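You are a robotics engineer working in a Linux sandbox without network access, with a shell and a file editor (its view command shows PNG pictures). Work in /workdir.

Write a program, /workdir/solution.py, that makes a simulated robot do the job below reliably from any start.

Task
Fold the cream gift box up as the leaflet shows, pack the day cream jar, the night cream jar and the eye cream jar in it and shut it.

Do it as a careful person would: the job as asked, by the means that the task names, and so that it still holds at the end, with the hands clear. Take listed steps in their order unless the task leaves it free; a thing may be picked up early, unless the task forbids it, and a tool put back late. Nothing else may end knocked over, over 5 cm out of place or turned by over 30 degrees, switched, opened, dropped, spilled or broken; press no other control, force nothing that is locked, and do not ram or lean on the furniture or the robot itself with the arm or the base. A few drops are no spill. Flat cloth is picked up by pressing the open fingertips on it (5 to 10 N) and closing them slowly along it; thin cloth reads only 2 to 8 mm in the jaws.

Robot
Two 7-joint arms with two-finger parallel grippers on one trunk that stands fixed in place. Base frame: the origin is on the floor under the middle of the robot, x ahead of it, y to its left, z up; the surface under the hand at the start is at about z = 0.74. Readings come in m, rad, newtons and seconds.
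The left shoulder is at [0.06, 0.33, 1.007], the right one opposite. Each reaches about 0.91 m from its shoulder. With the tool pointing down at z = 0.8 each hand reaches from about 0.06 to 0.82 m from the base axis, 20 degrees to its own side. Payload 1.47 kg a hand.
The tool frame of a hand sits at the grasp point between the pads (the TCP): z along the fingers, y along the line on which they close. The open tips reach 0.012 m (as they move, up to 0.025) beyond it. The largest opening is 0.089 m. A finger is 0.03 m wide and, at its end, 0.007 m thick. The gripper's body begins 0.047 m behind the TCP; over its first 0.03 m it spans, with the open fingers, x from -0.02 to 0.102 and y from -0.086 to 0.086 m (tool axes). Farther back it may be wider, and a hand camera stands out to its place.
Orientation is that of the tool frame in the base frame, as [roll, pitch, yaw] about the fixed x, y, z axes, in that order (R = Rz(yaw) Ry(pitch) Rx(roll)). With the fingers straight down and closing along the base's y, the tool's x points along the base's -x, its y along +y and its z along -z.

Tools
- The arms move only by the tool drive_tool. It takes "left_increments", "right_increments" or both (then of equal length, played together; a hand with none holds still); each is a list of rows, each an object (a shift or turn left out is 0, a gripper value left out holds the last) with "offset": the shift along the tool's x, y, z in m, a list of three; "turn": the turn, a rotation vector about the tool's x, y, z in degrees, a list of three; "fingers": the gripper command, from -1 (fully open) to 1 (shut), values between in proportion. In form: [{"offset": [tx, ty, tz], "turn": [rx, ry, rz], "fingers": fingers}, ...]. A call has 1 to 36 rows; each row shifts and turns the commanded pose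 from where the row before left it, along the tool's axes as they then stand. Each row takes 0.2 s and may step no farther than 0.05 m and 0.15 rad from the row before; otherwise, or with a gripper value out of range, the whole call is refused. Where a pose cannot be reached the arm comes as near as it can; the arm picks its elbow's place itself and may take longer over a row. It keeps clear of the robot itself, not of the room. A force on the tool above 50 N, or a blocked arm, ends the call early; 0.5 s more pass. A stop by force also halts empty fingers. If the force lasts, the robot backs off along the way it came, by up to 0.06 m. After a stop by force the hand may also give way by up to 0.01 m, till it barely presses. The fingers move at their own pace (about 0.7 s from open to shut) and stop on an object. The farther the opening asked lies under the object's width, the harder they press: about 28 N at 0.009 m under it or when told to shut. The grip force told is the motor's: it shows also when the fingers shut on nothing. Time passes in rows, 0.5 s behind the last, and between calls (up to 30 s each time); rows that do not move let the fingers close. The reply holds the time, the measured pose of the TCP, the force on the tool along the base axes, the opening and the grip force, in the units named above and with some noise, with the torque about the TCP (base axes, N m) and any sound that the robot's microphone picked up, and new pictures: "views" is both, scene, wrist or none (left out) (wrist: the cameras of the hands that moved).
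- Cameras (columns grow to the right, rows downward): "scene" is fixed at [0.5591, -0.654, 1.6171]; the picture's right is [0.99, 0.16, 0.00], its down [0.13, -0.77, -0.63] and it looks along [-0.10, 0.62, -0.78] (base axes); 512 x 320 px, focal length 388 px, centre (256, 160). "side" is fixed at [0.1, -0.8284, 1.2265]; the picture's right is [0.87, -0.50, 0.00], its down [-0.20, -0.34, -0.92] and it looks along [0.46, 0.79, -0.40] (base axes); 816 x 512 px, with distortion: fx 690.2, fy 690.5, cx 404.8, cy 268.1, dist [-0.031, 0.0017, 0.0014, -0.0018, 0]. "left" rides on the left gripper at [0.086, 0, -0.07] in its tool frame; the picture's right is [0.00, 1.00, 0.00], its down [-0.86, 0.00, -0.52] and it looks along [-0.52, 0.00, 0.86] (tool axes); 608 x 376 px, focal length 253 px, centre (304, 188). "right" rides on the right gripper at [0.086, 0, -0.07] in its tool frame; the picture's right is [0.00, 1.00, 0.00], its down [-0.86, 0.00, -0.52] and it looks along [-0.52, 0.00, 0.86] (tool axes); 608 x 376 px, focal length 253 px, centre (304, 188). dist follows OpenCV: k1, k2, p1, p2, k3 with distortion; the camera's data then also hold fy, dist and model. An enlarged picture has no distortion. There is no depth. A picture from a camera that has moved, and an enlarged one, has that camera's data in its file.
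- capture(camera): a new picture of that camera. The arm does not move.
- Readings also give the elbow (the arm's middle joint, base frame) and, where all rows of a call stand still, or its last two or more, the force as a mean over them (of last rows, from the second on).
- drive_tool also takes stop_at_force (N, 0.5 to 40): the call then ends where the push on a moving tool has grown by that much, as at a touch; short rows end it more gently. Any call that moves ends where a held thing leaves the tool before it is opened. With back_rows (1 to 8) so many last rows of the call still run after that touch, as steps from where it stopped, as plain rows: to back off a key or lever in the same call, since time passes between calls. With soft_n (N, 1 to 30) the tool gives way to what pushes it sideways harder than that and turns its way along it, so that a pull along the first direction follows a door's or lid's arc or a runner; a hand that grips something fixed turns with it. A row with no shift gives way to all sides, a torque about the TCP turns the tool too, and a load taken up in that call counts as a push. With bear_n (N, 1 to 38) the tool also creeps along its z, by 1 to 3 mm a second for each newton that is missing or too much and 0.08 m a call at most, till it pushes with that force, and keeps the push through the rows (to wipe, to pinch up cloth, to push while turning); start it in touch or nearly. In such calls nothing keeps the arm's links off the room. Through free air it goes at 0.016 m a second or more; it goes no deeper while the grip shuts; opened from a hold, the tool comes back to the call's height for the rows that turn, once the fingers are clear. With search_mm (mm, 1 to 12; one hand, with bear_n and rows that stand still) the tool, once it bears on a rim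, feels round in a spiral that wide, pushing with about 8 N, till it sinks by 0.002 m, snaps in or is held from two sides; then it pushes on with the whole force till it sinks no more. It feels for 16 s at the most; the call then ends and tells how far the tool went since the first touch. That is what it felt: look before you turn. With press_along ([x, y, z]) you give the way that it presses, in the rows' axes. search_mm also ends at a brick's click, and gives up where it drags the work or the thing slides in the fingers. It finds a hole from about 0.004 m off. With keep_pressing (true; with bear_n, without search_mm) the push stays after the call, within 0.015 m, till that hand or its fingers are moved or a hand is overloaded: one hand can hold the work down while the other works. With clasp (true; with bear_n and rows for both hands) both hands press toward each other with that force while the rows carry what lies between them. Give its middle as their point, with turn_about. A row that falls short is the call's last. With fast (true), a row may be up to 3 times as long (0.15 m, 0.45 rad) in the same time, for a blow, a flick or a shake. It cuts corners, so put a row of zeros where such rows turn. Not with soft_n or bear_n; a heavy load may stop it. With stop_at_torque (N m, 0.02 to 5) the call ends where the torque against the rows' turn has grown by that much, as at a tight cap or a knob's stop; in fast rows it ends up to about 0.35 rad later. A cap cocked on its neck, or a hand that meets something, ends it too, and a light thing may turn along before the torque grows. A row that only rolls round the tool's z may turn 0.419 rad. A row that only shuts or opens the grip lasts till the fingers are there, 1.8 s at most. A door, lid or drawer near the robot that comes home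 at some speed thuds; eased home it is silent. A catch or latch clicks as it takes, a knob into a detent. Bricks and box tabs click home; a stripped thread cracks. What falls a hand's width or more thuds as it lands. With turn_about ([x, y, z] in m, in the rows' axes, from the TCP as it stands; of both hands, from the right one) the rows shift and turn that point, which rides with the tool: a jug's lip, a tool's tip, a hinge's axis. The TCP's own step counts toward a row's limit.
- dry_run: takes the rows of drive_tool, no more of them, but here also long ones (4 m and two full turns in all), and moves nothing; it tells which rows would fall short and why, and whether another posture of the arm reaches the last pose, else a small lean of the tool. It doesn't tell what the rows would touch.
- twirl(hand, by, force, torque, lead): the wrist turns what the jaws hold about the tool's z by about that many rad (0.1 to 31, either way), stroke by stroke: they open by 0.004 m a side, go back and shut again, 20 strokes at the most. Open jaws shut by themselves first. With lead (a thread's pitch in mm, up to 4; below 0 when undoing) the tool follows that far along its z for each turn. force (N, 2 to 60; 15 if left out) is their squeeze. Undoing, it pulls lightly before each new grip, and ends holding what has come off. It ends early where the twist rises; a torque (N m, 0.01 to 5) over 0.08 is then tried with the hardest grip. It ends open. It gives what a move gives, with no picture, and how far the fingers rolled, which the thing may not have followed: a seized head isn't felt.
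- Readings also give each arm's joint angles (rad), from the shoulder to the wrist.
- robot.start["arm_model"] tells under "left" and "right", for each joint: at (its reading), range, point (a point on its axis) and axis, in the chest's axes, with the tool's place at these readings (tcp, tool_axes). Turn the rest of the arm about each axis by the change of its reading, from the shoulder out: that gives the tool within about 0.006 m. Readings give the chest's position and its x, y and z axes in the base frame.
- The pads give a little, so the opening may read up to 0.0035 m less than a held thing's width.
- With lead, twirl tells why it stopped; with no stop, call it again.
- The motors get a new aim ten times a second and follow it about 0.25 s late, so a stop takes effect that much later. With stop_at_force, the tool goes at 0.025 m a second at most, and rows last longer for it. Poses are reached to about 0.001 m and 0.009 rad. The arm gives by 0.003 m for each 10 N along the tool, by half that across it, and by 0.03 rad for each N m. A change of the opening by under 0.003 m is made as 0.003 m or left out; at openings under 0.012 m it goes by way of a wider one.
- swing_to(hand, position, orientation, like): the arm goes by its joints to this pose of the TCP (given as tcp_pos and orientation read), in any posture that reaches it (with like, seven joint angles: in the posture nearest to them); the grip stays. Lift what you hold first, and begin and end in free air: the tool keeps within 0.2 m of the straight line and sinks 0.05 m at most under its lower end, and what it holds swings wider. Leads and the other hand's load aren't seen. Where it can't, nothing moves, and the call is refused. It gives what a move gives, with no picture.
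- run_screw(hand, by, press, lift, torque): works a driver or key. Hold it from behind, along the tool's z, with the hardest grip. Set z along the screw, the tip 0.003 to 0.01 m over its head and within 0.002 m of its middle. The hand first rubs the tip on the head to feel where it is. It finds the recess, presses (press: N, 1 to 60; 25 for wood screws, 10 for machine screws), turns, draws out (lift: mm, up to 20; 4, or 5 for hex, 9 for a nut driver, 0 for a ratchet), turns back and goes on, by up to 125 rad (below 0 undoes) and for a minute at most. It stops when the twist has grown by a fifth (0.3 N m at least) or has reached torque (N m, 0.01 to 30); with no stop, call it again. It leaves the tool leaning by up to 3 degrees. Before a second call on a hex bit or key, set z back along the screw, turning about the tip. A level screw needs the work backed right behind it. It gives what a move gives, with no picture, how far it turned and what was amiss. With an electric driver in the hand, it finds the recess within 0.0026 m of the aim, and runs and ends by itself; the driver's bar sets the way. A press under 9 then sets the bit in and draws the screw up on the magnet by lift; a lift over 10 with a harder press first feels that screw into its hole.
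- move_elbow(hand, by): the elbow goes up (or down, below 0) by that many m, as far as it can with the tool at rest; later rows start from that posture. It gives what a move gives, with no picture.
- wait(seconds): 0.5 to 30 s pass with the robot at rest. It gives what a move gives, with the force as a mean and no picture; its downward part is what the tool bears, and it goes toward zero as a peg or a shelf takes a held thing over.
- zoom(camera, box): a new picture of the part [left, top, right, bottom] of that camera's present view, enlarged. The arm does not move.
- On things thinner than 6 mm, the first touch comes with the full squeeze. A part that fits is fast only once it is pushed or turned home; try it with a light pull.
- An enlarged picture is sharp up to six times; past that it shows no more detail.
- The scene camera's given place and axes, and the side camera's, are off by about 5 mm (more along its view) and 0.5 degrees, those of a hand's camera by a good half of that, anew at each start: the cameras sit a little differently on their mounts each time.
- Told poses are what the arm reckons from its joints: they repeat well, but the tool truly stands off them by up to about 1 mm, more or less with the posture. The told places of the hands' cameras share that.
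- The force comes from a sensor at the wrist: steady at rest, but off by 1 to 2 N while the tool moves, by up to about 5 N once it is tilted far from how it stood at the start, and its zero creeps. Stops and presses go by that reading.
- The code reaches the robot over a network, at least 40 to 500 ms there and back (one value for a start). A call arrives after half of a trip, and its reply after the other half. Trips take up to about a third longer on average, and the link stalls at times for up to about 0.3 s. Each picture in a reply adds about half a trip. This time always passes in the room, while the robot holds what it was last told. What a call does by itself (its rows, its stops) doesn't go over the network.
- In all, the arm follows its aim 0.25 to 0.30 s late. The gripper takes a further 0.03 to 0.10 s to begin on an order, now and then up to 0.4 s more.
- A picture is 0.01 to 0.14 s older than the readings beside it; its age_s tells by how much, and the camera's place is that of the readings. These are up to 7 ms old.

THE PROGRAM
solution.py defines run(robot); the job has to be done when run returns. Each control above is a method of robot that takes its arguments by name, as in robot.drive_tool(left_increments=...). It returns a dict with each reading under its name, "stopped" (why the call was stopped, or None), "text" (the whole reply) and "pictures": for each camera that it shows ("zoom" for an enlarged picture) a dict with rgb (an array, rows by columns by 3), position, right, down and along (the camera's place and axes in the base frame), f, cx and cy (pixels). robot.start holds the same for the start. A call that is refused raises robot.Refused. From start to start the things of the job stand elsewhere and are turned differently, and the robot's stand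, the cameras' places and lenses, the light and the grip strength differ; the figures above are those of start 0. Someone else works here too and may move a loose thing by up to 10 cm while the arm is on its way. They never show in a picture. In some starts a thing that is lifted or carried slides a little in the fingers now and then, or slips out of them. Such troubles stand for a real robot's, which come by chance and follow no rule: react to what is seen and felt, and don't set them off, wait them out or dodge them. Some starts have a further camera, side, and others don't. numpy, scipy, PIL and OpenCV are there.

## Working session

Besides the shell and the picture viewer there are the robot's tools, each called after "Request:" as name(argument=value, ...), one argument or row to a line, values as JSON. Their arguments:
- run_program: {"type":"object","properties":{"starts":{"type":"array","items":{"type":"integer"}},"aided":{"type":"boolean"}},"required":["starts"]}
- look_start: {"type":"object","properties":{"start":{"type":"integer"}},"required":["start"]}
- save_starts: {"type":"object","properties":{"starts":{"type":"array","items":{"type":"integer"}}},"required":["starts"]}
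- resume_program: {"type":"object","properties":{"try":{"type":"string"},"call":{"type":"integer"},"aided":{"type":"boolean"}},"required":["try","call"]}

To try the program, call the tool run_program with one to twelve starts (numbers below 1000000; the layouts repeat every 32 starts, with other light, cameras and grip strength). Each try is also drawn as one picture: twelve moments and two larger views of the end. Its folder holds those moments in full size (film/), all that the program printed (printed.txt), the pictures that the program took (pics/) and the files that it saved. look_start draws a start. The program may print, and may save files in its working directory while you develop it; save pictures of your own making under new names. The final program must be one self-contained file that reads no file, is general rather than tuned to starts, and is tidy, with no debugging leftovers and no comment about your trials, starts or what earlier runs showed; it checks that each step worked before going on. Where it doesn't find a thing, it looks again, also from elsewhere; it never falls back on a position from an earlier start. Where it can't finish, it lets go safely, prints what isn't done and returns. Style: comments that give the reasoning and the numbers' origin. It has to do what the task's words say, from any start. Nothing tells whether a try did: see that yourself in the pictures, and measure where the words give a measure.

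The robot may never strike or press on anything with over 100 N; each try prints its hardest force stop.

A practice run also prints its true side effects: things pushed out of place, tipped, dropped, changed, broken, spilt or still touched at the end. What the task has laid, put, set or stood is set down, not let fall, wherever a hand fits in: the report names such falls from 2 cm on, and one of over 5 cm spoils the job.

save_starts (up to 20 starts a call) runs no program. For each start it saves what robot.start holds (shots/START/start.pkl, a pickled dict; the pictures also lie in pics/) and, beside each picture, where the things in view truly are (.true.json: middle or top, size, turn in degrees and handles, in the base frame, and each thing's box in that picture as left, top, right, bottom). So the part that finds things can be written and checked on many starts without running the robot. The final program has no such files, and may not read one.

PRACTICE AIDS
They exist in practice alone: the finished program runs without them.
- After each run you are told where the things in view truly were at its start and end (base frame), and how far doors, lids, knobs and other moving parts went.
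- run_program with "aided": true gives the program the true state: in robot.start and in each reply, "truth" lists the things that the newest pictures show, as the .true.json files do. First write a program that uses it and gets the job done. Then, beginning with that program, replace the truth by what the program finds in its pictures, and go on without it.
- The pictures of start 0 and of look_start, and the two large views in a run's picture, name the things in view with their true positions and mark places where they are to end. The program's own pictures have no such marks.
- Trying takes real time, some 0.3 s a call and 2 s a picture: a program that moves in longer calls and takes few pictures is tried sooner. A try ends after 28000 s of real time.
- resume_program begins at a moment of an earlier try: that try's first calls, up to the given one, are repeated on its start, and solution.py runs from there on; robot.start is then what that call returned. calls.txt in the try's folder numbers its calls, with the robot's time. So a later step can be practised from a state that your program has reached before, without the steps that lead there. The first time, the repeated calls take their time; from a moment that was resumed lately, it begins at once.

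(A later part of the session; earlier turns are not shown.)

```bash
cd /workdir/dev; cat src/d_vision.py src/e_plan.py
```

```text
class Marks:
    """Points fixed on the panels (mm on the flat blank)."""

    def __init__(self, rows):
        rows = np.array(rows, float)
        self.panel, self.at = rows[:, 0].astype(int), rows[:, 1:3]

    def where(self, maps, depth=MID, shift=0.0):
        flat = np.column_stack([self.at + shift, np.broadcast_to(depth, len(self.at)), np.ones(len(self.at))])
        return np.einsum("nij,nj->ni", maps[self.panel], flat)


def _marks():
    corners, border, along, cut, area = [], [], [], [], []
    outlines = [np.array(panel[3], np.float32) for panel in PANELS.values()]
    for index, outline in enumerate(outlines):
        corners += [(index, *corner) for corner in outline]
        for a, b in zip(outline, np.roll(outline, -1, 0)):
            length = np.linalg.norm(b - a)
            count = int(length / 6)
            for point in a + np.outer((np.arange(count) + 0.5) / max(count, 1), b - a):
                border.append((index, *point))
                along.append((b - a) / length)
                cut.append(all(cv2.pointPolygonTest(other, tuple(point), True) < -0.1
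                               for other in outlines if other is not outline))
        area += [(index, u, v) for u in range(-132, 133, 8) for v in range(-144, 237, 8)
                 if cv2.pointPolygonTest(outline, (u, v), False) > 0]
    return Marks(corners), Marks(border), np.array(along), np.array(cut), Marks(area)


CORNERS, BORDER, BORDER_WAY, BORDER_IS_CUT, AREA = _marks()


class View:
    """One picture of a hand camera, reduced to what doesn't depend on light and colour cast.

    mount    the error of the camera's told place (mm) and axes (degrees), in its own axes
    warmth   log(red / blue), scaled to 0 on the blue-grey bench and 1 on card; white comes to about 0.75
    light    brightness as a share of the bench's
    """

    def __init__(self, picture, mount):
        self.mount = mount
        self.place = np.array(picture["position"], float)
        self.axes = np.column_stack([picture["right"], picture["down"], picture["along"]])
        self.focal, self.middle = picture["f"], np.array([picture["cx"], picture["cy"]]) - 0.5
        self.rgb = cv2.GaussianBlur(picture["rgb"].astype(np.float32) + 1, (0, 0), 0.6)
        warm, light = np.log(self.rgb[..., 0] / self.rgb[..., 2]), self.rgb.mean(2)
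        # The bench is the bluest large thing in view; the black fingers have no colour to go by.
        lit = light > 0.45 * np.percentile(light, 80)
        bench = lit & (abs(warm - np.percentile(warm[lit], 15)) < 0.06)
        self.tint = np.median(self.rgb[bench], axis=0)
        self.warmth = (warm - math.log(self.tint[0] / self.tint[2])) / 0.36
        self.light = light / self.tint.mean()
        black = cv2.morphologyEx(np.uint8(self.light < 0.45), cv2.MORPH_OPEN, np.ones((9, 9), np.uint8))
        self.hidden = cv2.dilate(black, np.ones((9, 9), np.uint8)) > 0
        self.warmth[self.hidden] = np.nan
        # Thin dark lines: the open flutes of a cut edge.
        self.dark = np.clip(cv2.morphologyEx(np.log(self.light), cv2.MORPH_BLACKHAT, np.ones((7, 7), np.uint8)), 0, 0.5) * 2
        # +1 on card, -1 on the bench, 0 on white and grey things and where nothing is seen.
        self.evidence = np.nan_to_num(np.interp(self.warmth, [0.25, 0.5, 0.75, 0.95], [-1, 0, 0, 1])).astype(np.float32)

    def project(self, points):
        local = ((points - self.place) @ self.axes - self.mount[:3] * MM) @ turn_of(np.radians(self.mount[3:]))
        return local[..., :2] / np.maximum(local[..., 2:], 0.01) * self.focal + self.middle

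    @staticmethod
    def read(image, pixels, outside=np.nan):
        pixels = np.float32(pixels).reshape(len(pixels), -1, 2) if len(pixels) else np.zeros((1, 1, 2), np.float32)
        return cv2.remap(image, pixels, None, cv2.INTER_LINEAR, borderValue=(outside,) * 4)

    def silhouette(self, maps, scale=1):
        mask = np.zeros(np.multiply(self.light.shape, scale), np.uint8)
        faces = [self.project(CORNERS.where(maps, depth)) for depth in (0.0, CARD)]
        for index in range(len(maps)):
            pixels = np.vstack([face[CORNERS.panel == index] for face in faces])
            cv2.fillConvexPoly(mask, cv2.convexHull(np.int32(((pixels + 0.5) * scale - 0.5) * 16)), 1, shift=4)
        return mask

    def outline(self, box, reach):
        """Match the box's outline to the steps from card to bench within `reach` pixels of it.

        Gives the border marks used, their depth in the card, their normals, the steps' places, and
        the share of the outline that the picture bears out.
        """
        maps = box.placed()
        covered = self.silhouette(maps, 3)
        faces = np.array([self.project(BORDER.where(maps, depth)) for depth in (0.0, CARD)])
        tangent = self.project(BORDER.where(maps, CARD, BORDER_WAY)) - faces[1]
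        normal = tangent[:, ::-1] * [1, -1] / np.linalg.norm(tangent, axis=1, keepdims=True)
        mark = np.tile(np.arange(len(normal)), 2)
        normal = np.vstack([normal, -normal])
        upper = np.einsum("ni,ni->n", faces[1, mark] - faces[0, mark], normal) > 0
        start = faces[upper.astype(int), mark]
        beyond = start[:, None] + normal[:, None] * np.array([1.2, 2.5, 4.0])[:, None]
        free = self.read(covered, beyond * 3 + 1, 1).max(1) == 0
        mark, normal, upper, start = mark[free], normal[free], upper[free], start[free]
        if not len(mark):
            return mark, upper, normal, start, np.zeros(0)
        offsets = np.arange(-reach - 2, reach + 2.1, 0.5)
        line = self.read(self.warmth, start[:, None] + normal[:, None] * offsets[:, None])
        inside, outside = line[:, 4:-5], line[:, 5:-4]
        step = (inside >= 0.5) & (outside < 0.5) & (line[:, :-9] > 0.7) & (abs(line[:, 9:]) < 0.3)
        places = np.where(step, offsets[4:-5] + 0.5 * (inside - 0.5) / np.maximum(inside - outside, 1e-6), np.inf)
        found = places[np.arange(len(mark)), abs(places).argmin(1)]
        inner, outer = self.read(self.evidence, start[:, None] + normal[:, None] * np.array([[-3.0], [3.0]]), 0.0).T
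        verdicts = np.where(abs(found) < 2, 1.0, np.where((inner < -0.5) | (outer > 0.5), 0.0, np.nan))
        hit = np.isfinite(found)
        return (mark[hit], upper[hit] * CARD, normal[hit], start[hit] + normal[hit] * found[hit, None],
                verdicts[np.isfinite(verdicts)])


def fit(views, box, creases=(), mounts=(), reaches=(12, 8, 5, 3, 3)):
    """Draw the box's place, the named creases and the given camera mounts onto the outlines in the views."""
    first = box
    # What the pictures leave open stays near its start: 15 degrees for a crease; the mounts' spread is the maker's.
    spread = np.array([100.0] * 3 + [15.0] * len(creases) + ([3.0] * 3 + [0.3] * 3) * len(mounts))

    def apply(values):
        for index, mount in enumerate(mounts):
            mount[:] = values[3 + len(creases):][6 * index:6 * index + 6]
        moved = replace(first, centre=first.centre + values[:2] * MM, lid_angle=wrapped(first.lid_angle + values[2]))
        return moved.bent({name: first.angle(name) + change for name, change in zip(creases, values[3:])})

    def misses(values, matches, softness):
        maps = apply(values).placed()
        faces = [BORDER.where(maps, depth) for depth in (0.0, CARD)]
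        gaps = [np.einsum("ni,ni->n", view.project(np.where(depth[:, None] > 0, faces[1][mark], faces[0][mark])) - found, normal)
                for view, (mark, depth, normal, found, _) in zip(views, matches)]
        gaps = np.concatenate(gaps) / softness
        return np.concatenate([np.sign(gaps) * np.sqrt(np.log1p(gaps ** 2)) * softness, values / spread])

    values = np.concatenate([np.zeros(3 + len(creases)), *mounts])
    for reach in reaches:
        matches = [view.outline(box, reach) for view in views]
        values = least_squares(misses, values, args=(matches, reach / 3), x_scale=spread, max_nfev=8).x
        box = apply(values)
    return box


def agreement(views, box):
    """The share of the box's outline that the views bear out; NaN if they show too little of it."""
    verdicts = np.concatenate([view.outline(box, 3)[4] for view in views])
    return verdicts.mean() if len(verdicts) >= 40 else math.nan


CELL = 5.0
GRID = np.stack(np.meshgrid(np.arange(0.05, 1.1, CELL * MM), np.arange(-0.7, 0.7, CELL * MM), indexing="ij"), -1)


def level(xy, height):
    return np.concatenate([xy, np.full((*xy.shape[:-1], 1), TABLE + height * MM)], -1)


def search(views, box, turns):
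    """Find the box anywhere on the bench: slide it, layer by layer, over what the views show at each height."""
    marks = AREA.where(replace(box, centre=np.zeros(2), lid_angle=0.0).placed())
    layers = np.round((marks[:, 2] - TABLE) / 0.015).astype(int)
    evidence = {}
    for layer in set(layers):
        seen = np.array([view.read(view.evidence, view.project(level(GRID, CARD + 15 * layer)), 0.0) for view in views])
        # One view of bare bench proves that nothing is there.
        evidence[layer] = np.where(seen.min(0) < -0.5, -1.0, seen.max(0)).astype(np.float32)
    best = (-np.inf, box)
    for angle in box.lid_angle + np.asarray(turns):
        cells = np.int32(np.round(marks[:, :2] @ [polar(angle), polar(angle + 90)] / (CELL * MM))) + 55
        score = 0.0
        for layer, shown in evidence.items():
            kernel = np.zeros((111, 111), np.float32)
            np.add.at(kernel, tuple(cells[layers == layer].T), 1.0)
            score = score + cv2.filter2D(shown, -1, kernel, borderType=cv2.BORDER_CONSTANT)
        if score.max() > best[0]:
            best = score.max(), replace(box, centre=GRID.reshape(-1, 2)[score.argmax()], lid_angle=wrapped(angle))
    return best[1]


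def scan(views, box, creases, step):
    """The angles at which a panel, or a chain of panels, best fills the card in the views.

    The cut edge of a lone panel should also lie on a dark line: it may stand before other card.
    """
    own = list(PANELS).index("base" if creases[0] == "tilt" else creases[0])
    loose = creases[0].endswith(("side", "ear", "wing", "flap"))
    edge = (BORDER.panel == own) & BORDER_IS_CUT & loose
    # An area mark stands for 64 square mm, some 45 pixels from the usual distance.
    size = 45.0 * np.sum(AREA.panel == own)

    def score(trial):
        maps, total = trial.placed(), 0.0
        for view in views:
            total += view.evidence[view.silhouette(maps) > 0].sum() / size
            if loose:
                total += view.read(view.dark, view.project(BORDER.where(maps)[edge]), 0.0).mean()
        return total

    # Only a loose panel can stand much beyond square; the walls and the lid meet other card there.
    angles = np.arange(0.0, 121 if loose else 97, step)
    return max((box.bent(dict(zip(creases, trial))) for trial in itertools.product(angles, repeat=len(creases))), key=score)


def measure(views, box, doubtful):
    """Scan the doubtful creases and fit the rest, coarsely and then finely."""
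    for step in (6, 2):
        for crease in doubtful:
            box = scan(views, box, [crease], step)
        # Big panels that rest on nothing sink back slowly, so their angles are fitted along with the place.
        box = fit(views, box, [crease for crease in ("far side", "near side", "front", "tilt", "back") if 12 < box.angle(crease) < 87])
    return box


def recognise(views, box, doubtful=(), chain=()):
    """The box as the views show it. If it isn't as expected, it has been moved, or the `chain` of panels has sprung open."""
    def merit(trial):
        return np.nan_to_num(agreement(views, trial))

    best = measure(views, box, doubtful)
    if chain and merit(best) < 0.93:
        best = max(best, measure(views, scan(views, box, chain, 12), chain), key=merit)
    if merit(best) < 0.85:
        best = max(best, measure(views, search(views, box, range(0, 360, 4)), doubtful), key=merit)
    return best


def lid_angle_by_print(views, box):
    """The lid's angle at which two views agree on the print on it, and how well they do (up to 1)."""
    u, v = np.meshgrid(np.arange(-70.0, 70), np.arange(120.0, 195))
    flat = np.stack([u, v, 0 * u, 0 * u + 1], -1)
    matches = []
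    for angle in np.arange(60, 100, 0.5):
        points = flat @ box.bent({"lid": angle}).placed()[list(PANELS).index("lid")].T
        a, b = (view.read(view.light, view.project(points), 1.0) for view in views)
        a, b = (cv2.GaussianBlur(c, (0, 0), 1.5) - cv2.GaussianBlur(c, (0, 0), 5) for c in (a, b))
        matches.append(((a * b).sum() / math.sqrt((a * a).sum() * (b * b).sum() + 1e-12), angle))
    return max(matches)[::-1]


JAR_RADIUS, JAR_HEIGHT = 21.0, 24.0
# The way from white to each lid's colour (gold, dark blue, pink) in log(red / green) and log(green / blue), and how
# far along it that colour begins: blue has to be bluer than the bench, which lies 0.2 that way.
JARS = {"day": ((0.25, 0.97), 0.15), "night": ((-0.64, -0.77), 0.28), "eye": ((0.93, -0.37), 0.1)}


def find_jar(views, name, near=(0.55, 0.0), span=(400, 600)):
    """The middle of the named jar within `span` mm of `near`, or None.

    Its top is a white label, 30 mm across, in a metallic ring. Where the ring glares white as well,
    the jar shows as a bright disc with the lid's colour round it.
    """
    ranges = (middle + np.arange(-half - 30, half + 30, 1.5) * MM for middle, half in zip(near, span))
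    grid = np.stack(np.meshgrid(*ranges, indexing="ij"), -1)
    x, y = np.mgrid[-19:20, -19:20] * 1.5
    radius, sector = np.hypot(x, y), np.int32((np.arctan2(y, x) / math.pi + 1) * 3) % 6

    def mean(image, inner, outer, part=True):
        mask = (radius > inner) & (radius < outer) & part
        return cv2.filter2D(image, -1, np.float32(mask / mask.sum()), borderType=cv2.BORDER_CONSTANT)

    finds, (way, least) = [], JARS[name]
    for view in views:
        logs = np.log(view.rgb / view.tint)
        hue = logs[..., :2] - logs[..., 1:] - 0.14
        strength, along = np.linalg.norm(hue, axis=2), hue @ way
        images = (np.clip((along - least) / 0.15, 0, 1) * (along > 0.88 * strength),
                  np.clip((0.2 - strength) / 0.1, 0, 1) * (view.light > 0.9),
                  view.light > 1.3)
        pixels = view.project(level(grid, JAR_HEIGHT))
        colour, white, bright = (view.read(np.float32(image), pixels, 0.0) for image in images)
        parts = np.array([mean(colour, 16, 20, sector == k) for k in range(6)])
        ringed = np.minimum(parts.mean(0), parts.min(0) + 0.5) * mean(white, 9, 14)
        glaring = (mean(bright, 15, 20) - 2 * mean(bright, 22, 28)) * np.minimum(mean(colour, 15, 28) / 0.1, 1) * mean(bright, 0, 14)
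        score = np.maximum(ringed, 0.8 * glaring)
        if score.max() > 0.45:
            peak = grid.reshape(-1, 2)[score.argmax()]
            weight = np.maximum(score - 0.8 * score.max(), 0) * (np.linalg.norm(grid - peak, axis=2) < 0.01)
            # The clearest and nearest view measures best.
            finds.append((score.max() / np.linalg.norm(view.place - level(peak, 0)), np.average(grid.reshape(-1, 2), 0, weight.ravel())))
    return max(finds, key=lambda find: find[0])[1] if finds else None


def stamp(mask, polygon):
    """Fill a polygon (base frame, m) in a mask laid out like GRID."""
    cells = (np.asarray(polygon)[:, :2] - GRID[0, 0]) / (CELL * MM)
    cv2.fillConvexPoly(mask, cv2.convexHull(np.int32(cells[:, ::-1] * 16)), 1, shift=4)


def footprint(box):
    mask, corners = np.zeros(GRID.shape[:2], np.uint8), CORNERS.where(box.placed())
    for index in range(len(PANELS)):
        stamp(mask, corners[CORNERS.panel == index])
    return mask


def distances(mask):
    """For each cell the distance to the nearest marked one (mm)."""
    return cv2.distanceTransform(np.uint8(mask == 0), cv2.DIST_L2, cv2.DIST_MASK_PRECISE) * CELL


def lookup(image, points):
    cells = np.int32(np.round((np.asarray(points)[..., :2] - GRID[0, 0]) / (CELL * MM)))
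    return image[tuple(np.moveaxis(np.clip(cells, 0, np.subtract(image.shape, 1)), -1, 0))]


class Bench:
    """edge: the x of the bench's front edge; room: each cell's distance (mm) from whatever else stands there or wasn't seen."""

    def __init__(self, views, box, jars):
        warmth = np.array([view.read(view.warmth, view.project(level(GRID, 0.0))) for view in views])
        bare = cv2.morphologyEx(np.uint8(np.any(abs(warmth) < 0.22, 0)), cv2.MORPH_OPEN, np.ones((3, 3), np.uint8))
        # The edge runs along y. Counted toward the robot, it is the last row in which more bench shows
        # than floor, whose warmth lies between 0.3 and 0.6.
        middle = warmth[:, :, abs(GRID[0, :, 1]) < 0.45]
        lead = (abs(middle) < 0.17).sum((0, 2)) - ((middle > 0.2) & (middle < 0.65)).sum((0, 2))
        row = lead.argmax()
        while row > 0 and lead[row - 1] > 20:
            row -= 1
        self.edge = GRID[row, 0, 0]
        free = (bare > 0) | (GRID[..., 0] < self.edge + 0.015) | (distances(footprint(box)) < 15)
        for jar in jars:
            free |= np.linalg.norm(GRID - jar, axis=2) < 0.05
        self.room = distances(cv2.morphologyEx(np.uint8(~free), cv2.MORPH_OPEN, np.ones((5, 5), np.uint8)))


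REACH = 0.70
PIVOT = (0.0, 44.0)
WORK_ZONE = _mirrored([(30, -220), (150, -105), (165, 0), (150, 180), (30, 288)])
GRIP_HEIGHT = 8.0
# Outermost points of the open hand: along the tool's x, outward from the pad, and above the fingertips (mm).
HAND_MARKS = [(-15, 0, 0), (15, 0, 0), (-15, 6.3, 0), (0, 6.3, 0), (15, 6.3, 0), (-7.5, 13.5, 8.5), (7.5, 13.5, 8.5),
              (0, 22, 38), (0, 33, 52), (-14, 42, 68), (14, 42, 68), (-25, 15, 68), (-25, -20, 68), (36, 15, 68),
              (70, -15, 75), (102, -15, 75), (-53, -15, 95)]


def hand_points(pose):
    marks = np.array([(x, sign * (pose.opening / 2 + y), -up) for x, y, up in HAND_MARKS for sign in (1, -1)])
    return pose.tip + marks @ pose.axes.T * MM


def workplace(bench, side):
    """Where to fold: the long axis along y, each end before one hand, 0.16 m or more in from the bench's edge.

    The far hand needs 0.26 m beyond the middle; as far as that allows, the box goes out to x = 0.52, well within reach.
    """
    for x in np.arange(0.52, bench.edge + 0.16, -0.005):
        place = Box(np.array([x, -0.04 * side]), 90.0 * side, side)
        if lookup(bench.room, [place.point(165, v) for v in range(-200, 301, 50)]).min() > 95:
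            return place
    return Box(np.array([bench.edge + 0.16, -0.04 * side]), 90.0 * side, side)


def slide_way(box, goal):
    """The blank's way to the goal: back from the leaflet first, then across, and the turn last, where there is room."""
    start, end = box.point(*PIVOT)[:2], goal.point(*PIVOT)[:2]
    turn = wrapped(goal.lid_angle - box.lid_angle)
    keys = np.array([[*start, 0], [min(start[0], end[0]), start[1], 0], [*end, 0], [*end, turn]])
    way = [box]
    for a, b in zip(keys, keys[1:]):
        count = math.ceil(max(np.linalg.norm(b[:2] - a[:2]) / 0.01, abs(b[2] - a[2]) / 3))
        for x, y, turned in np.linspace(a, b, count + 1)[1:]:
            angle = box.lid_angle + turned
            way.append(replace(box, centre=np.array([x, y]) - PIVOT[1] * MM * polar(angle), lid_angle=angle))
    return way


def choose_clasp(hands, bench, way):
    """Two pads on opposite edges hold the blank's place and turn: on its ends, or on its sides for a long turn.

    Gives hand -> a function of the box, the pad's gap from the edge and its height (mm) to the hand's pose.
    """
    def pad(edge, outward, heading):
        at, outward = np.array(edge, float), np.array(outward, float)
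        # Leaning by 5 degrees keeps the other finger 5 mm up, clear of the card.
        return lambda box, gap, z: box.pose((*(at + gap * outward), z), heading, 5 * outward, 60, outward)

    def possible(hand, pose):
        points = hand_points(pose)
        # The leaflet leans back, so what is higher has more room. Half a fingertip on the bench is enough.
        room = lookup(bench.room, points) + np.minimum(0.3 * (points[:, 2] - TABLE) / MM, 15)
        return room.min() > 15 and pose.tip[0] > bench.edge + 0.015 and hand.reach(pose) < REACH and abs(pose.heading) < 91

    def length(clasp):
        """How many stations of the way this hold can go."""
        return next((index for index, box in enumerate(way)
                     if not all(possible(hand, grip(box, 8, 0)) for hand, grip in clasp.items())), len(way))

    box = way[0]
    across = -90.0 * box.side * np.sign(box.u_angle)
    clasps = []
    for pads in ([pad((0, 237), (0, 1), 0), pad((0, -146.5), (0, -1), 0)],
                 [pad((134.7, 25), (1, 0), across), pad((-134.7, 25), (-1, 0), across)]):
        pads.sort(key=lambda grip: -grip(box, 0, 0).tip[1])
        clasps.append(dict(zip(hands, pads)))
    best = max(clasps, key=length)
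    if length(best) < min(4, len(way)):
        raise Failure("there is no room to take hold of the blank")
    return best, way[:length(best)]


def keep_out(place, way=(), clasp=None):
    """For each cell the distance (mm) from where the card and the low parts of the hands will go."""
    mask = np.zeros(GRID.shape[:2], np.uint8)
    stamp(mask, [place.point(*corner) for corner in WORK_ZONE])
    for box in way:
        mask |= footprint(box)
        for grip in clasp.values():
            points = hand_points(grip(box, 10, 0))
            stamp(mask, points[points[:, 2] < TABLE + 0.05])
    return distances(mask)


def parking_spot(hand, bench, clearance, jar, others):
    """The nearest place for a jar that is out of the way, in easy reach and leaves room for the fingers."""
    reach = np.linalg.norm(GRID - hand.shoulder, axis=2)
    good = ((clearance > JAR_RADIUS + 25) & (bench.room > 70) & (GRID[..., 0] > bench.edge + 0.07)
            & (reach > 0.28) & (reach < 0.62) & (GRID[..., 1] * hand.side > 0))
    for other in others:
        good &= np.linalg.norm(GRID - other, axis=2) > 0.09
    if not good.any():
        raise Failure("there is no free place for a jar")
    return GRID[good][np.linalg.norm(GRID[good] - jar, axis=1).argmin()]


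def jar_grip(hand, bench, box, jar, others):
    """The grip with most room round it. Far out the hand pitches toward its shoulder, about the line of its jaws."""
    maps = box.placed()
    rims = [level(other + JAR_RADIUS * MM * np.array([polar(a) for a in range(0, 360, 15)]), JAR_HEIGHT) for other in others]
    things = np.vstack([BORDER.where(maps), AREA.where(maps), *rims])
    grips = []
    for heading in range(-75, 76, 15):
        for pitch in (0, 10, 20, 30):
            for opening in (66.0, 54.0):
                pose = Pose(level(jar, GRIP_HEIGHT + 0.1 * pitch), heading, -pitch * polar(heading), opening)
                points = hand_points(pose)
                # The hand comes down from above, so whatever stands as high as one of its parts, or higher, is in the way.
                gaps = np.linalg.norm(points[:, None, :2] - things[:, :2], axis=2) / MM
                room = min(gaps[things[:, 2] > points[:, 2:] - 0.004].min(initial=99), lookup(bench.room, points).min() + 5)
                if room > 2 and hand.reach(pose) < REACH:
                    grips.append((min(room, 15) + 0.7 * opening - 0.03 * abs(heading) - pitch, pose))
    if not grips:
        raise Failure("a jar stands where the fingers can't get at it")
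    return max(grips, key=lambda grip: grip[0])[1]
```

```bash
cd /workdir/dev; sed -n 1,330p src/f_job.py
```

```text
TRANSIT = 170.0
BACKWARD = 120.0
SURVEY = [((0.57, 0.20, 1.00), 0, (0, 0)), ((0.60, 0.20, 1.03), 0, (-35, 0)), ((0.56, 0.17, 1.00), -80, (-6, 35))]
SURVEY_WIDER = [((0.50, 0.40, 1.00), 0, (0, 0)), ((0.62, 0.36, 1.03), 0, (-25, 0))]
TRAY = {"front": 89.5, "rim": 82, "inner": 97, "far side": 89, "near side": 89, "far front ear": 90, "near front ear": 90}
SLOTS = {"day": -48.0, "night": 0.0, "eye": 48.0}
SLOT_V = 2.5


def shut_tip(point, normal, lean):
    """Where (v, z) shut fingers, leaning toward the lid by `lean`, just touch a face at `point` from the side of `normal`."""
    corners = np.array([sign * out * polar(-lean) + up * polar(90 - lean) for sign in (1, -1) for out, up in ((6.3, 0), (13.5, 8.5))])
    return point - (corners @ normal).min() * normal


class Job:
    def __init__(self, robot):
        self.arms = Arms(robot)
        self.box = self.bench = self.place = None
        self.jars = {}
        self.slack = 0.0

    @property
    def lid_hand(self):
        return self.arms.left if self.box.side > 0 else self.arms.right

    @property
    def front_hand(self):
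        return self.arms.right if self.box.side > 0 else self.arms.left

    # ---- getting about

    @staticmethod
    def raised(hand, pose):
        """The pose lifted above all card; less high where the arm is nearly at full stretch."""
        return pose.at_height(max((pose.tip[2] - TABLE) / MM, np.interp(hand.reach(pose), [0.67, REACH], [TRANSIT, 110])))

    def in_lane(self, hand, pose):
        """The pose drawn back to the hand's own side; the hands change places only by these lanes."""
        middle = self.place.centre[1] if self.place else 0.0
        outward = max(hand.side * (middle - pose.tip[1]) / MM + 130, 0.0)
        return self.raised(hand, pose.shifted([0, hand.side * outward, 0]))

    def travel(self, goals):
        """Up, out to the lanes, along them, and across to above each goal."""
        self.arms.move({hand: [self.raised(hand, hand.aim), self.in_lane(hand, hand.aim)] for hand in goals})
        self.arms.move({hand: [self.in_lane(hand, pose)] for hand, pose in goals.items()})
        self.arms.move({hand: [self.raised(hand, pose)] for hand, pose in goals.items()})

    def alone(self, hand, pose):
        """Bring one hand over a pose, and the other out of its way."""
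        other = self.arms.left if hand is self.arms.right else self.arms.right
        self.travel({hand: pose, other: Pose(np.array([0.50, 0.36 * other.side, 0.96]), 0.0, np.zeros(2), WIDEST)})

    def withdraw(self):
        """Let go of whatever is held, and back both hands out the way they point."""
        arms = self.arms
        arms.trust_readings(*arms.hands)
        for hand in arms.hands:
            try:
                if arms.opening(hand) > hand.aim.opening + 4:
                    arms.go(hand, replace(hand.aim, opening=min(arms.opening(hand) + 14, WIDEST)))
                if hand.aim.tip[2] < TABLE + TRANSIT * MM:
                    arms.go(hand, hand.aim.shifted(-45 * hand.aim.axes[:, 2]), step=10)
            except Failure as why:
                print(f"The {hand.name} hand can't back out: {why}")

    # ---- looking

    def views(self, *hands):
        return [View(self.arms.picture(hand), hand.mount) for hand in hands or self.arms.hands]

    def look_round(self, poses):
        """Both cameras' views from each pose; the right hand mirrors the left."""
        views = []
        for tip, heading, lean in poses:
            goals = {hand: Pose(np.multiply(tip, [1, hand.side, 1]), heading * hand.side, np.multiply(lean, [1.0, hand.side]), WIDEST)
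                     for hand in self.arms.hands}
            if views:
                self.arms.move({hand: [pose] for hand, pose in goals.items()})
            else:
                self.travel(goals)
            views += self.views()
        return views

    def survey(self):
        """Find the blank, the jars and the free bench. The blank, seen from several sides, also shows how the cameras sit."""
        arms = self.arms
        views = [View(arms.reply["pictures"][hand.name], hand.mount) for hand in arms.hands if hand.name in arms.reply["pictures"]]
        for hand in arms.hands:
            arms.swing(hand, Pose(np.array([0.56, 0.2 * hand.side, 1.0]), 0.0, np.zeros(2), WIDEST))
        for poses in (SURVEY, SURVEY, SURVEY + SURVEY_WIDER):
            views += self.look_round(poses)
            box = fit(views, search(views, Box(np.zeros(2), 0.0), range(0, 360, 4)))
            box = fit(views, box, mounts=[hand.mount for hand in arms.hands], reaches=(6, 4, 3, 3))
            # Views that disagree mean that the blank was moved in between.
            if agreement(views, box) > 0.9 and not any(agreement([view], box) < 0.8 for view in views):
                break
            views = []
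            for hand in arms.hands:
                hand.mount[:] = 0
        else:
            raise Failure("the flat blank isn't to be seen")
        self.box = replace(box, side=1 if box.lid_angle > 0 else -1)
        self.spot_jars(views)
        for name in JARS:
            if name not in self.jars:
                self.seek_jar(name)
        self.bench = Bench(views, self.box, self.jars.values())
        self.place = workplace(self.bench, self.box.side)

    def spot_jars(self, views):
        for name in JARS:
            found = find_jar(views, name)
            if found is not None:
                self.jars[name] = found

    def seek_jar(self, name):
        for poses in (SURVEY[:1] + SURVEY_WIDER, SURVEY[1:]):
            found = find_jar(self.look_round(poses), name)
            if found is not None:
                self.jars[name] = found
                return
        raise Failure(f"the {name} cream jar isn't to be seen standing on the bench")

    def look(self, doubtful=(), chain=()):
        """Measure the box anew from over both its ends, and with it the creases that may have changed."""
        for u, height in ((30, 215), (-10, 260)):
            self.travel({hand: self.place.pose((u, 170 if hand is self.lid_hand else -130, height), opening=WIDEST)
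                         for hand in self.arms.hands})
            views = self.views()
            box = recognise(views, self.box, doubtful, chain)
            if agreement(views, box) > 0.75:
                self.box = box
                self.spot_jars(views)
                return views
        raise Failure("the box isn't to be seen in the shape it should have")

    def hover(self, goals, height=110.0):
        """Bring the hands over their poses and make sure, before they go down, that nobody has moved the box."""
        self.travel(goals)
        self.arms.move({hand: [pose.at_height(height)] for hand, pose in goals.items()})
        views = self.views(*goals)
        seen = fit(views, self.box)
        if agreement(views, seen) < 0.6 or np.linalg.norm(seen.centre - self.box.centre) > 0.006:
            raise Failure("the box has been moved")

    # ---- touching

    def hold(self, hand, pose, newtons, against=(0.0, 0.0)):
        """Press shut fingers on the card and leave them pressing."""
        arms = self.arms
        corner = abs(pose.axes[2, :2]) @ [15.0, 6.3]
        arms.go(hand, *[pose.shifted([0, 0, corner + above]) for above in (10, 4, -1)])
        # As the arm gives, its tip creeps away from the shoulder by about 0.3 mm a newton: aim back by as much.
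        home = hand.shoulder - pose.tip[:2]
        pull = np.array([*(home / np.linalg.norm(home) * 0.3 * newtons + against), 0.0])
        hand.unload = [0, 0, newtons / 2.7] - pull
        arms.go(hand, *[hand.aim.shifted(pull * share) for share in (0, 0, 0.2, 0.4, 0.6, 0.8, 1, 1, 1, 1)],
                bear_n=newtons, press_along=(pose.axes.T @ [0, 0, -1]).tolist(), keep_pressing=True)

    def release(self, hand):
        unloaded = hand.aim.shifted(hand.unload)
        self.arms.go(hand, unloaded, unloaded.shifted([0, 0, 8]), step=4)
        self.arms.trust_readings(hand)
        self.arms.go(hand, hand.aim.at_height(110))

    def touch_table(self, hand, pose):
        """Set a pad down beside the card; gives the height (mm) at which this arm reads the table."""
        arms = self.arms
        arms.go(hand, *[pose.shifted([0, 0, above]) for above in (14, 7, 3)])
        arms.trust_readings(hand)
        arms.go(hand, pose.shifted([0, 0, -1]), step=2)
        height = (arms.measured(hand).tip[2] - pose.tip[2]) / MM
        if height > 2:
            raise Failure("a finger came down on something")
        return height

    def lift(self, worker, holder, rest, pad, length, preload, top=50):
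        """Raise a flat panel by its edge: pushed against it, the pad has friction enough to take it up.

        pad(r, z) is the worker's pose with its pad r mm outward of the crease. The arm gives by `preload` mm,
        which makes about 13 N. Gives how much farther out than seen the edge was felt.
        """
        arms = self.arms
        self.hover({holder: rest, worker: pad(length + 7, 0)})
        outward = (pad(1, 0).tip - pad(0, 0).tip) / MM
        self.hold(holder, rest, 25, 4 * outward[:2])
        floor = self.touch_table(worker, pad(length + 7, 0)) - 0.4
        arms.go(worker, pad(length, floor), pad(length - 6, floor), step=4)
        off = (arms.measured(worker).tip - pad(length, 0).tip) @ outward / MM + 1.0
        if off < -3:
            off = 0.0  # the panel is up already, and the pad met no edge
        radius = length - preload
        arms.go(worker, pad(off + radius, floor), step=3)
        arms.go(worker, *[pad(*(radius * polar(a) + [off, floor])) for a in range(5, top + 1, 5)])
        return off

    # ---- the jars

    def others(self, name):
        return [jar for other, jar in self.jars.items() if other != name]

    def jar_hand(self, name):
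        return self.arms.left if self.jars[name][1] > self.place.centre[1] else self.arms.right

    def in_slot(self, name):
        return bool(np.all(abs(self.box.local(self.jars[name]) - [SLOTS[name], SLOT_V]) < [6, 12]))

    def approach(self, name):
        """Come down over a jar, looking twice on the way, since it may be moved meanwhile. Gives the hand and the grip."""
        sought = False
        for _ in range(5):
            hand, seen = self.jar_hand(name), False
            grip = jar_grip(hand, self.bench, self.box, self.jars[name], self.others(name))
            self.alone(hand, grip)
            for height in (110, 50):
                self.arms.go(hand, grip.at_height(height))
                found = find_jar(self.views(hand), name, self.jars[name], (150, 150))
                if found is not None:
                    self.jars[name], seen = found, True
                    if np.linalg.norm(found - grip.tip[:2]) > 0.01:
                        break
                    grip = replace(grip, tip=np.array([*found, grip.tip[2]]))
            else:
                if seen or sought:
                    return hand, grip
                self.seek_jar(name)
                sought = True
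        raise Failure(f"the {name} cream jar doesn't stay where it is seen")

    def pick(self, name):
        arms = self.arms
        hand, grip = self.approach(name)
        arms.go(hand, grip.at_height(32))
        # The fingers grow longer as they shut; stop short by that much, and the hand can stand still meanwhile.
        short = grip.shifted((tip_length(grip.opening) - tip_length(30.0)) * grip.axes[:, 2])
        if arms.go(hand, short, step=8, stop_at_force=8):
            raise Failure("a finger came down on something")
        # 12 mm under the jar's width: the full squeeze.
        arms.go(hand, replace(grip, opening=30.0))
        if not 35 < arms.opening(hand) < 46:
            raise Failure(f"the {name} cream jar isn't in the fingers")
        return hand, hand.aim

    def carry(self, name, hand, way, put):
        """Carry the held jar low, so that a slip does no harm, and set it down at `put`."""
        arms, start = self.arms, hand.aim
        corners = np.array([pose.tip[:2] for pose in (start, *way, put)])
        line = np.vstack([np.linspace(a, b, 30) for a, b in zip(corners, corners[1:])])
        crowded = any(np.linalg.norm(line - other, axis=1).min() < 0.055 for other in self.others(name)
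                      if abs(self.box.local(other)).max() > 75)
        # 18 mm up the fingertips pass over the other jars, 32 mm up the jar itself does.
        low = TABLE + (GRIP_HEIGHT + (32 if crowded else 18)) * MM
        way = [replace(pose, tip=np.array([*pose.tip[:2], max(pose.tip[2], low)])) for pose in (start, *way, put)]
        try:
            arms.go(hand, *way, step=25, carrying=True)
            # By touch, since the jar may have slid in the fingers.
            arms.go(hand, put.shifted([0, 0, -4]), step=5, carrying=True, stop_at_force=3)
            if arms.opening(hand) < 35:
                raise Failure(f"the {name} cream jar slipped out")
        except Failure:
            if arms.opening(hand) > 35:
                arms.go(hand, hand.aim.at_height(GRIP_HEIGHT), stop_at_force=4)
            raise
        finally:
            self.jars[name] = hand.aim.tip[:2]
        arms.go(hand, replace(hand.aim, opening=52.0))
        arms.go(hand, hand.aim.shifted([0, 0, 25]), step=12)

    def park(self, name, clearance):
        hand, grip = self.pick(name)
        spot = parking_spot(hand, self.bench, clearance, self.jars[name], self.others(name))
        self.carry(name, hand, [], replace(grip, tip=np.array([*spot, grip.tip[2]])))

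    def clear(self, clearance):
        """Set aside the jars that stand in the way; tells whether there were any."""
        cramped = [name for name, jar in self.jars.items() if lookup(clearance, jar) < JAR_RADIUS + 10]
        for name in sorted(cramped, key=lambda name: -abs(self.jars[name][1])):
            self.park(name, clearance)
        return bool(cramped)

    def pack(self, name):
        hand, grip = self.pick(name)
        box, (u, v) = self.box, self.box.local(self.jars[name])
        if grip.lean.any():
            # Taken with a pitched hand it would go in askew: bring it nearer first.
            spot = parking_spot(hand, self.bench, keep_out(self.place), self.jars[name], self.others(name))
            return self.carry(name, hand, [], replace(grip, tip=np.array([*spot, grip.tip[2]])))
        # The walls are 46 mm high; the jar rises only beside them, and clears them by 8 mm.
        over, slot = GRIP_HEIGHT + 54, SLOTS[name]
        if abs(u) < 92 and abs(v) < 57:
            way = [(u, v, over)]
        elif hand is self.front_hand:
            way = [(u, min(v, -105), 0), (slot, -105, 0), (slot, -95, over)]
        else:
            # Round the far side of the lid, which stands open between this hand and the tray.
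            way = [(u, max(v, 250), 0), (155, 250, 0), (155, 100, 0), (128, 40, 0), (120, 30, over)]
        way = [box.pose(at, opening=grip.opening) for at in (*way, (slot, SLOT_V, over))]
        self.carry(name, hand, way, box.pose((slot, SLOT_V, GRIP_HEIGHT + CARD), opening=grip.opening))

    # ---- the box

    def placed(self):
        return (np.linalg.norm(self.box.centre - self.place.centre) < 0.012
                and abs(wrapped(self.box.lid_angle - self.place.lid_angle)) < 4)

    def place_blank(self):
        arms, box = self.arms, self.box
        way = slide_way(box, self.place)
        clasp, part = choose_clasp(arms.hands, self.bench, way)
        if self.clear(keep_out(self.place, way, clasp)):
            return
        self.hover({hand: pad(box, 8, 0) for hand, pad in clasp.items()}, 35)
        floor = {hand: self.touch_table(hand, pad(box, 8, 0)) - 0.1 for hand, pad in clasp.items()}
        # 2.5 mm of overlap a side makes about 4 N: a sure hold, and far from buckling the card.
        arms.move({hand: [pad(box, -2.5, floor[hand])] for hand, pad in clasp.items()}, step=2)
        arms.move({hand: [pad(at, -2.5, floor[hand]) for at in part] for hand, pad in clasp.items()})
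        self.box = replace(part[-1], lid_angle=wrapped(part[-1].lid_angle))
        arms.move({hand: [pad(part[-1], 5, floor[hand]), pad(part[-1], 6, 12)] for hand, pad in clasp.items()}, step=4)

    def bend_over(self, worker, pad, off, radius, top, seconds):
        """Go on from a lifted panel to `top` degrees, stay there, and let it spring back."""
        def arc(a):
            r, z = radius * polar(a) + MID * polar(a - 90) + [off, MID]
            return pad(r, z, np.interp(a, [80, 140], [0, 1]))

        self.arms.go(worker, pad(off + 0.39 * radius, 0.93 * radius), *map(arc, np.linspace(85, top, 12)), step=5)
```

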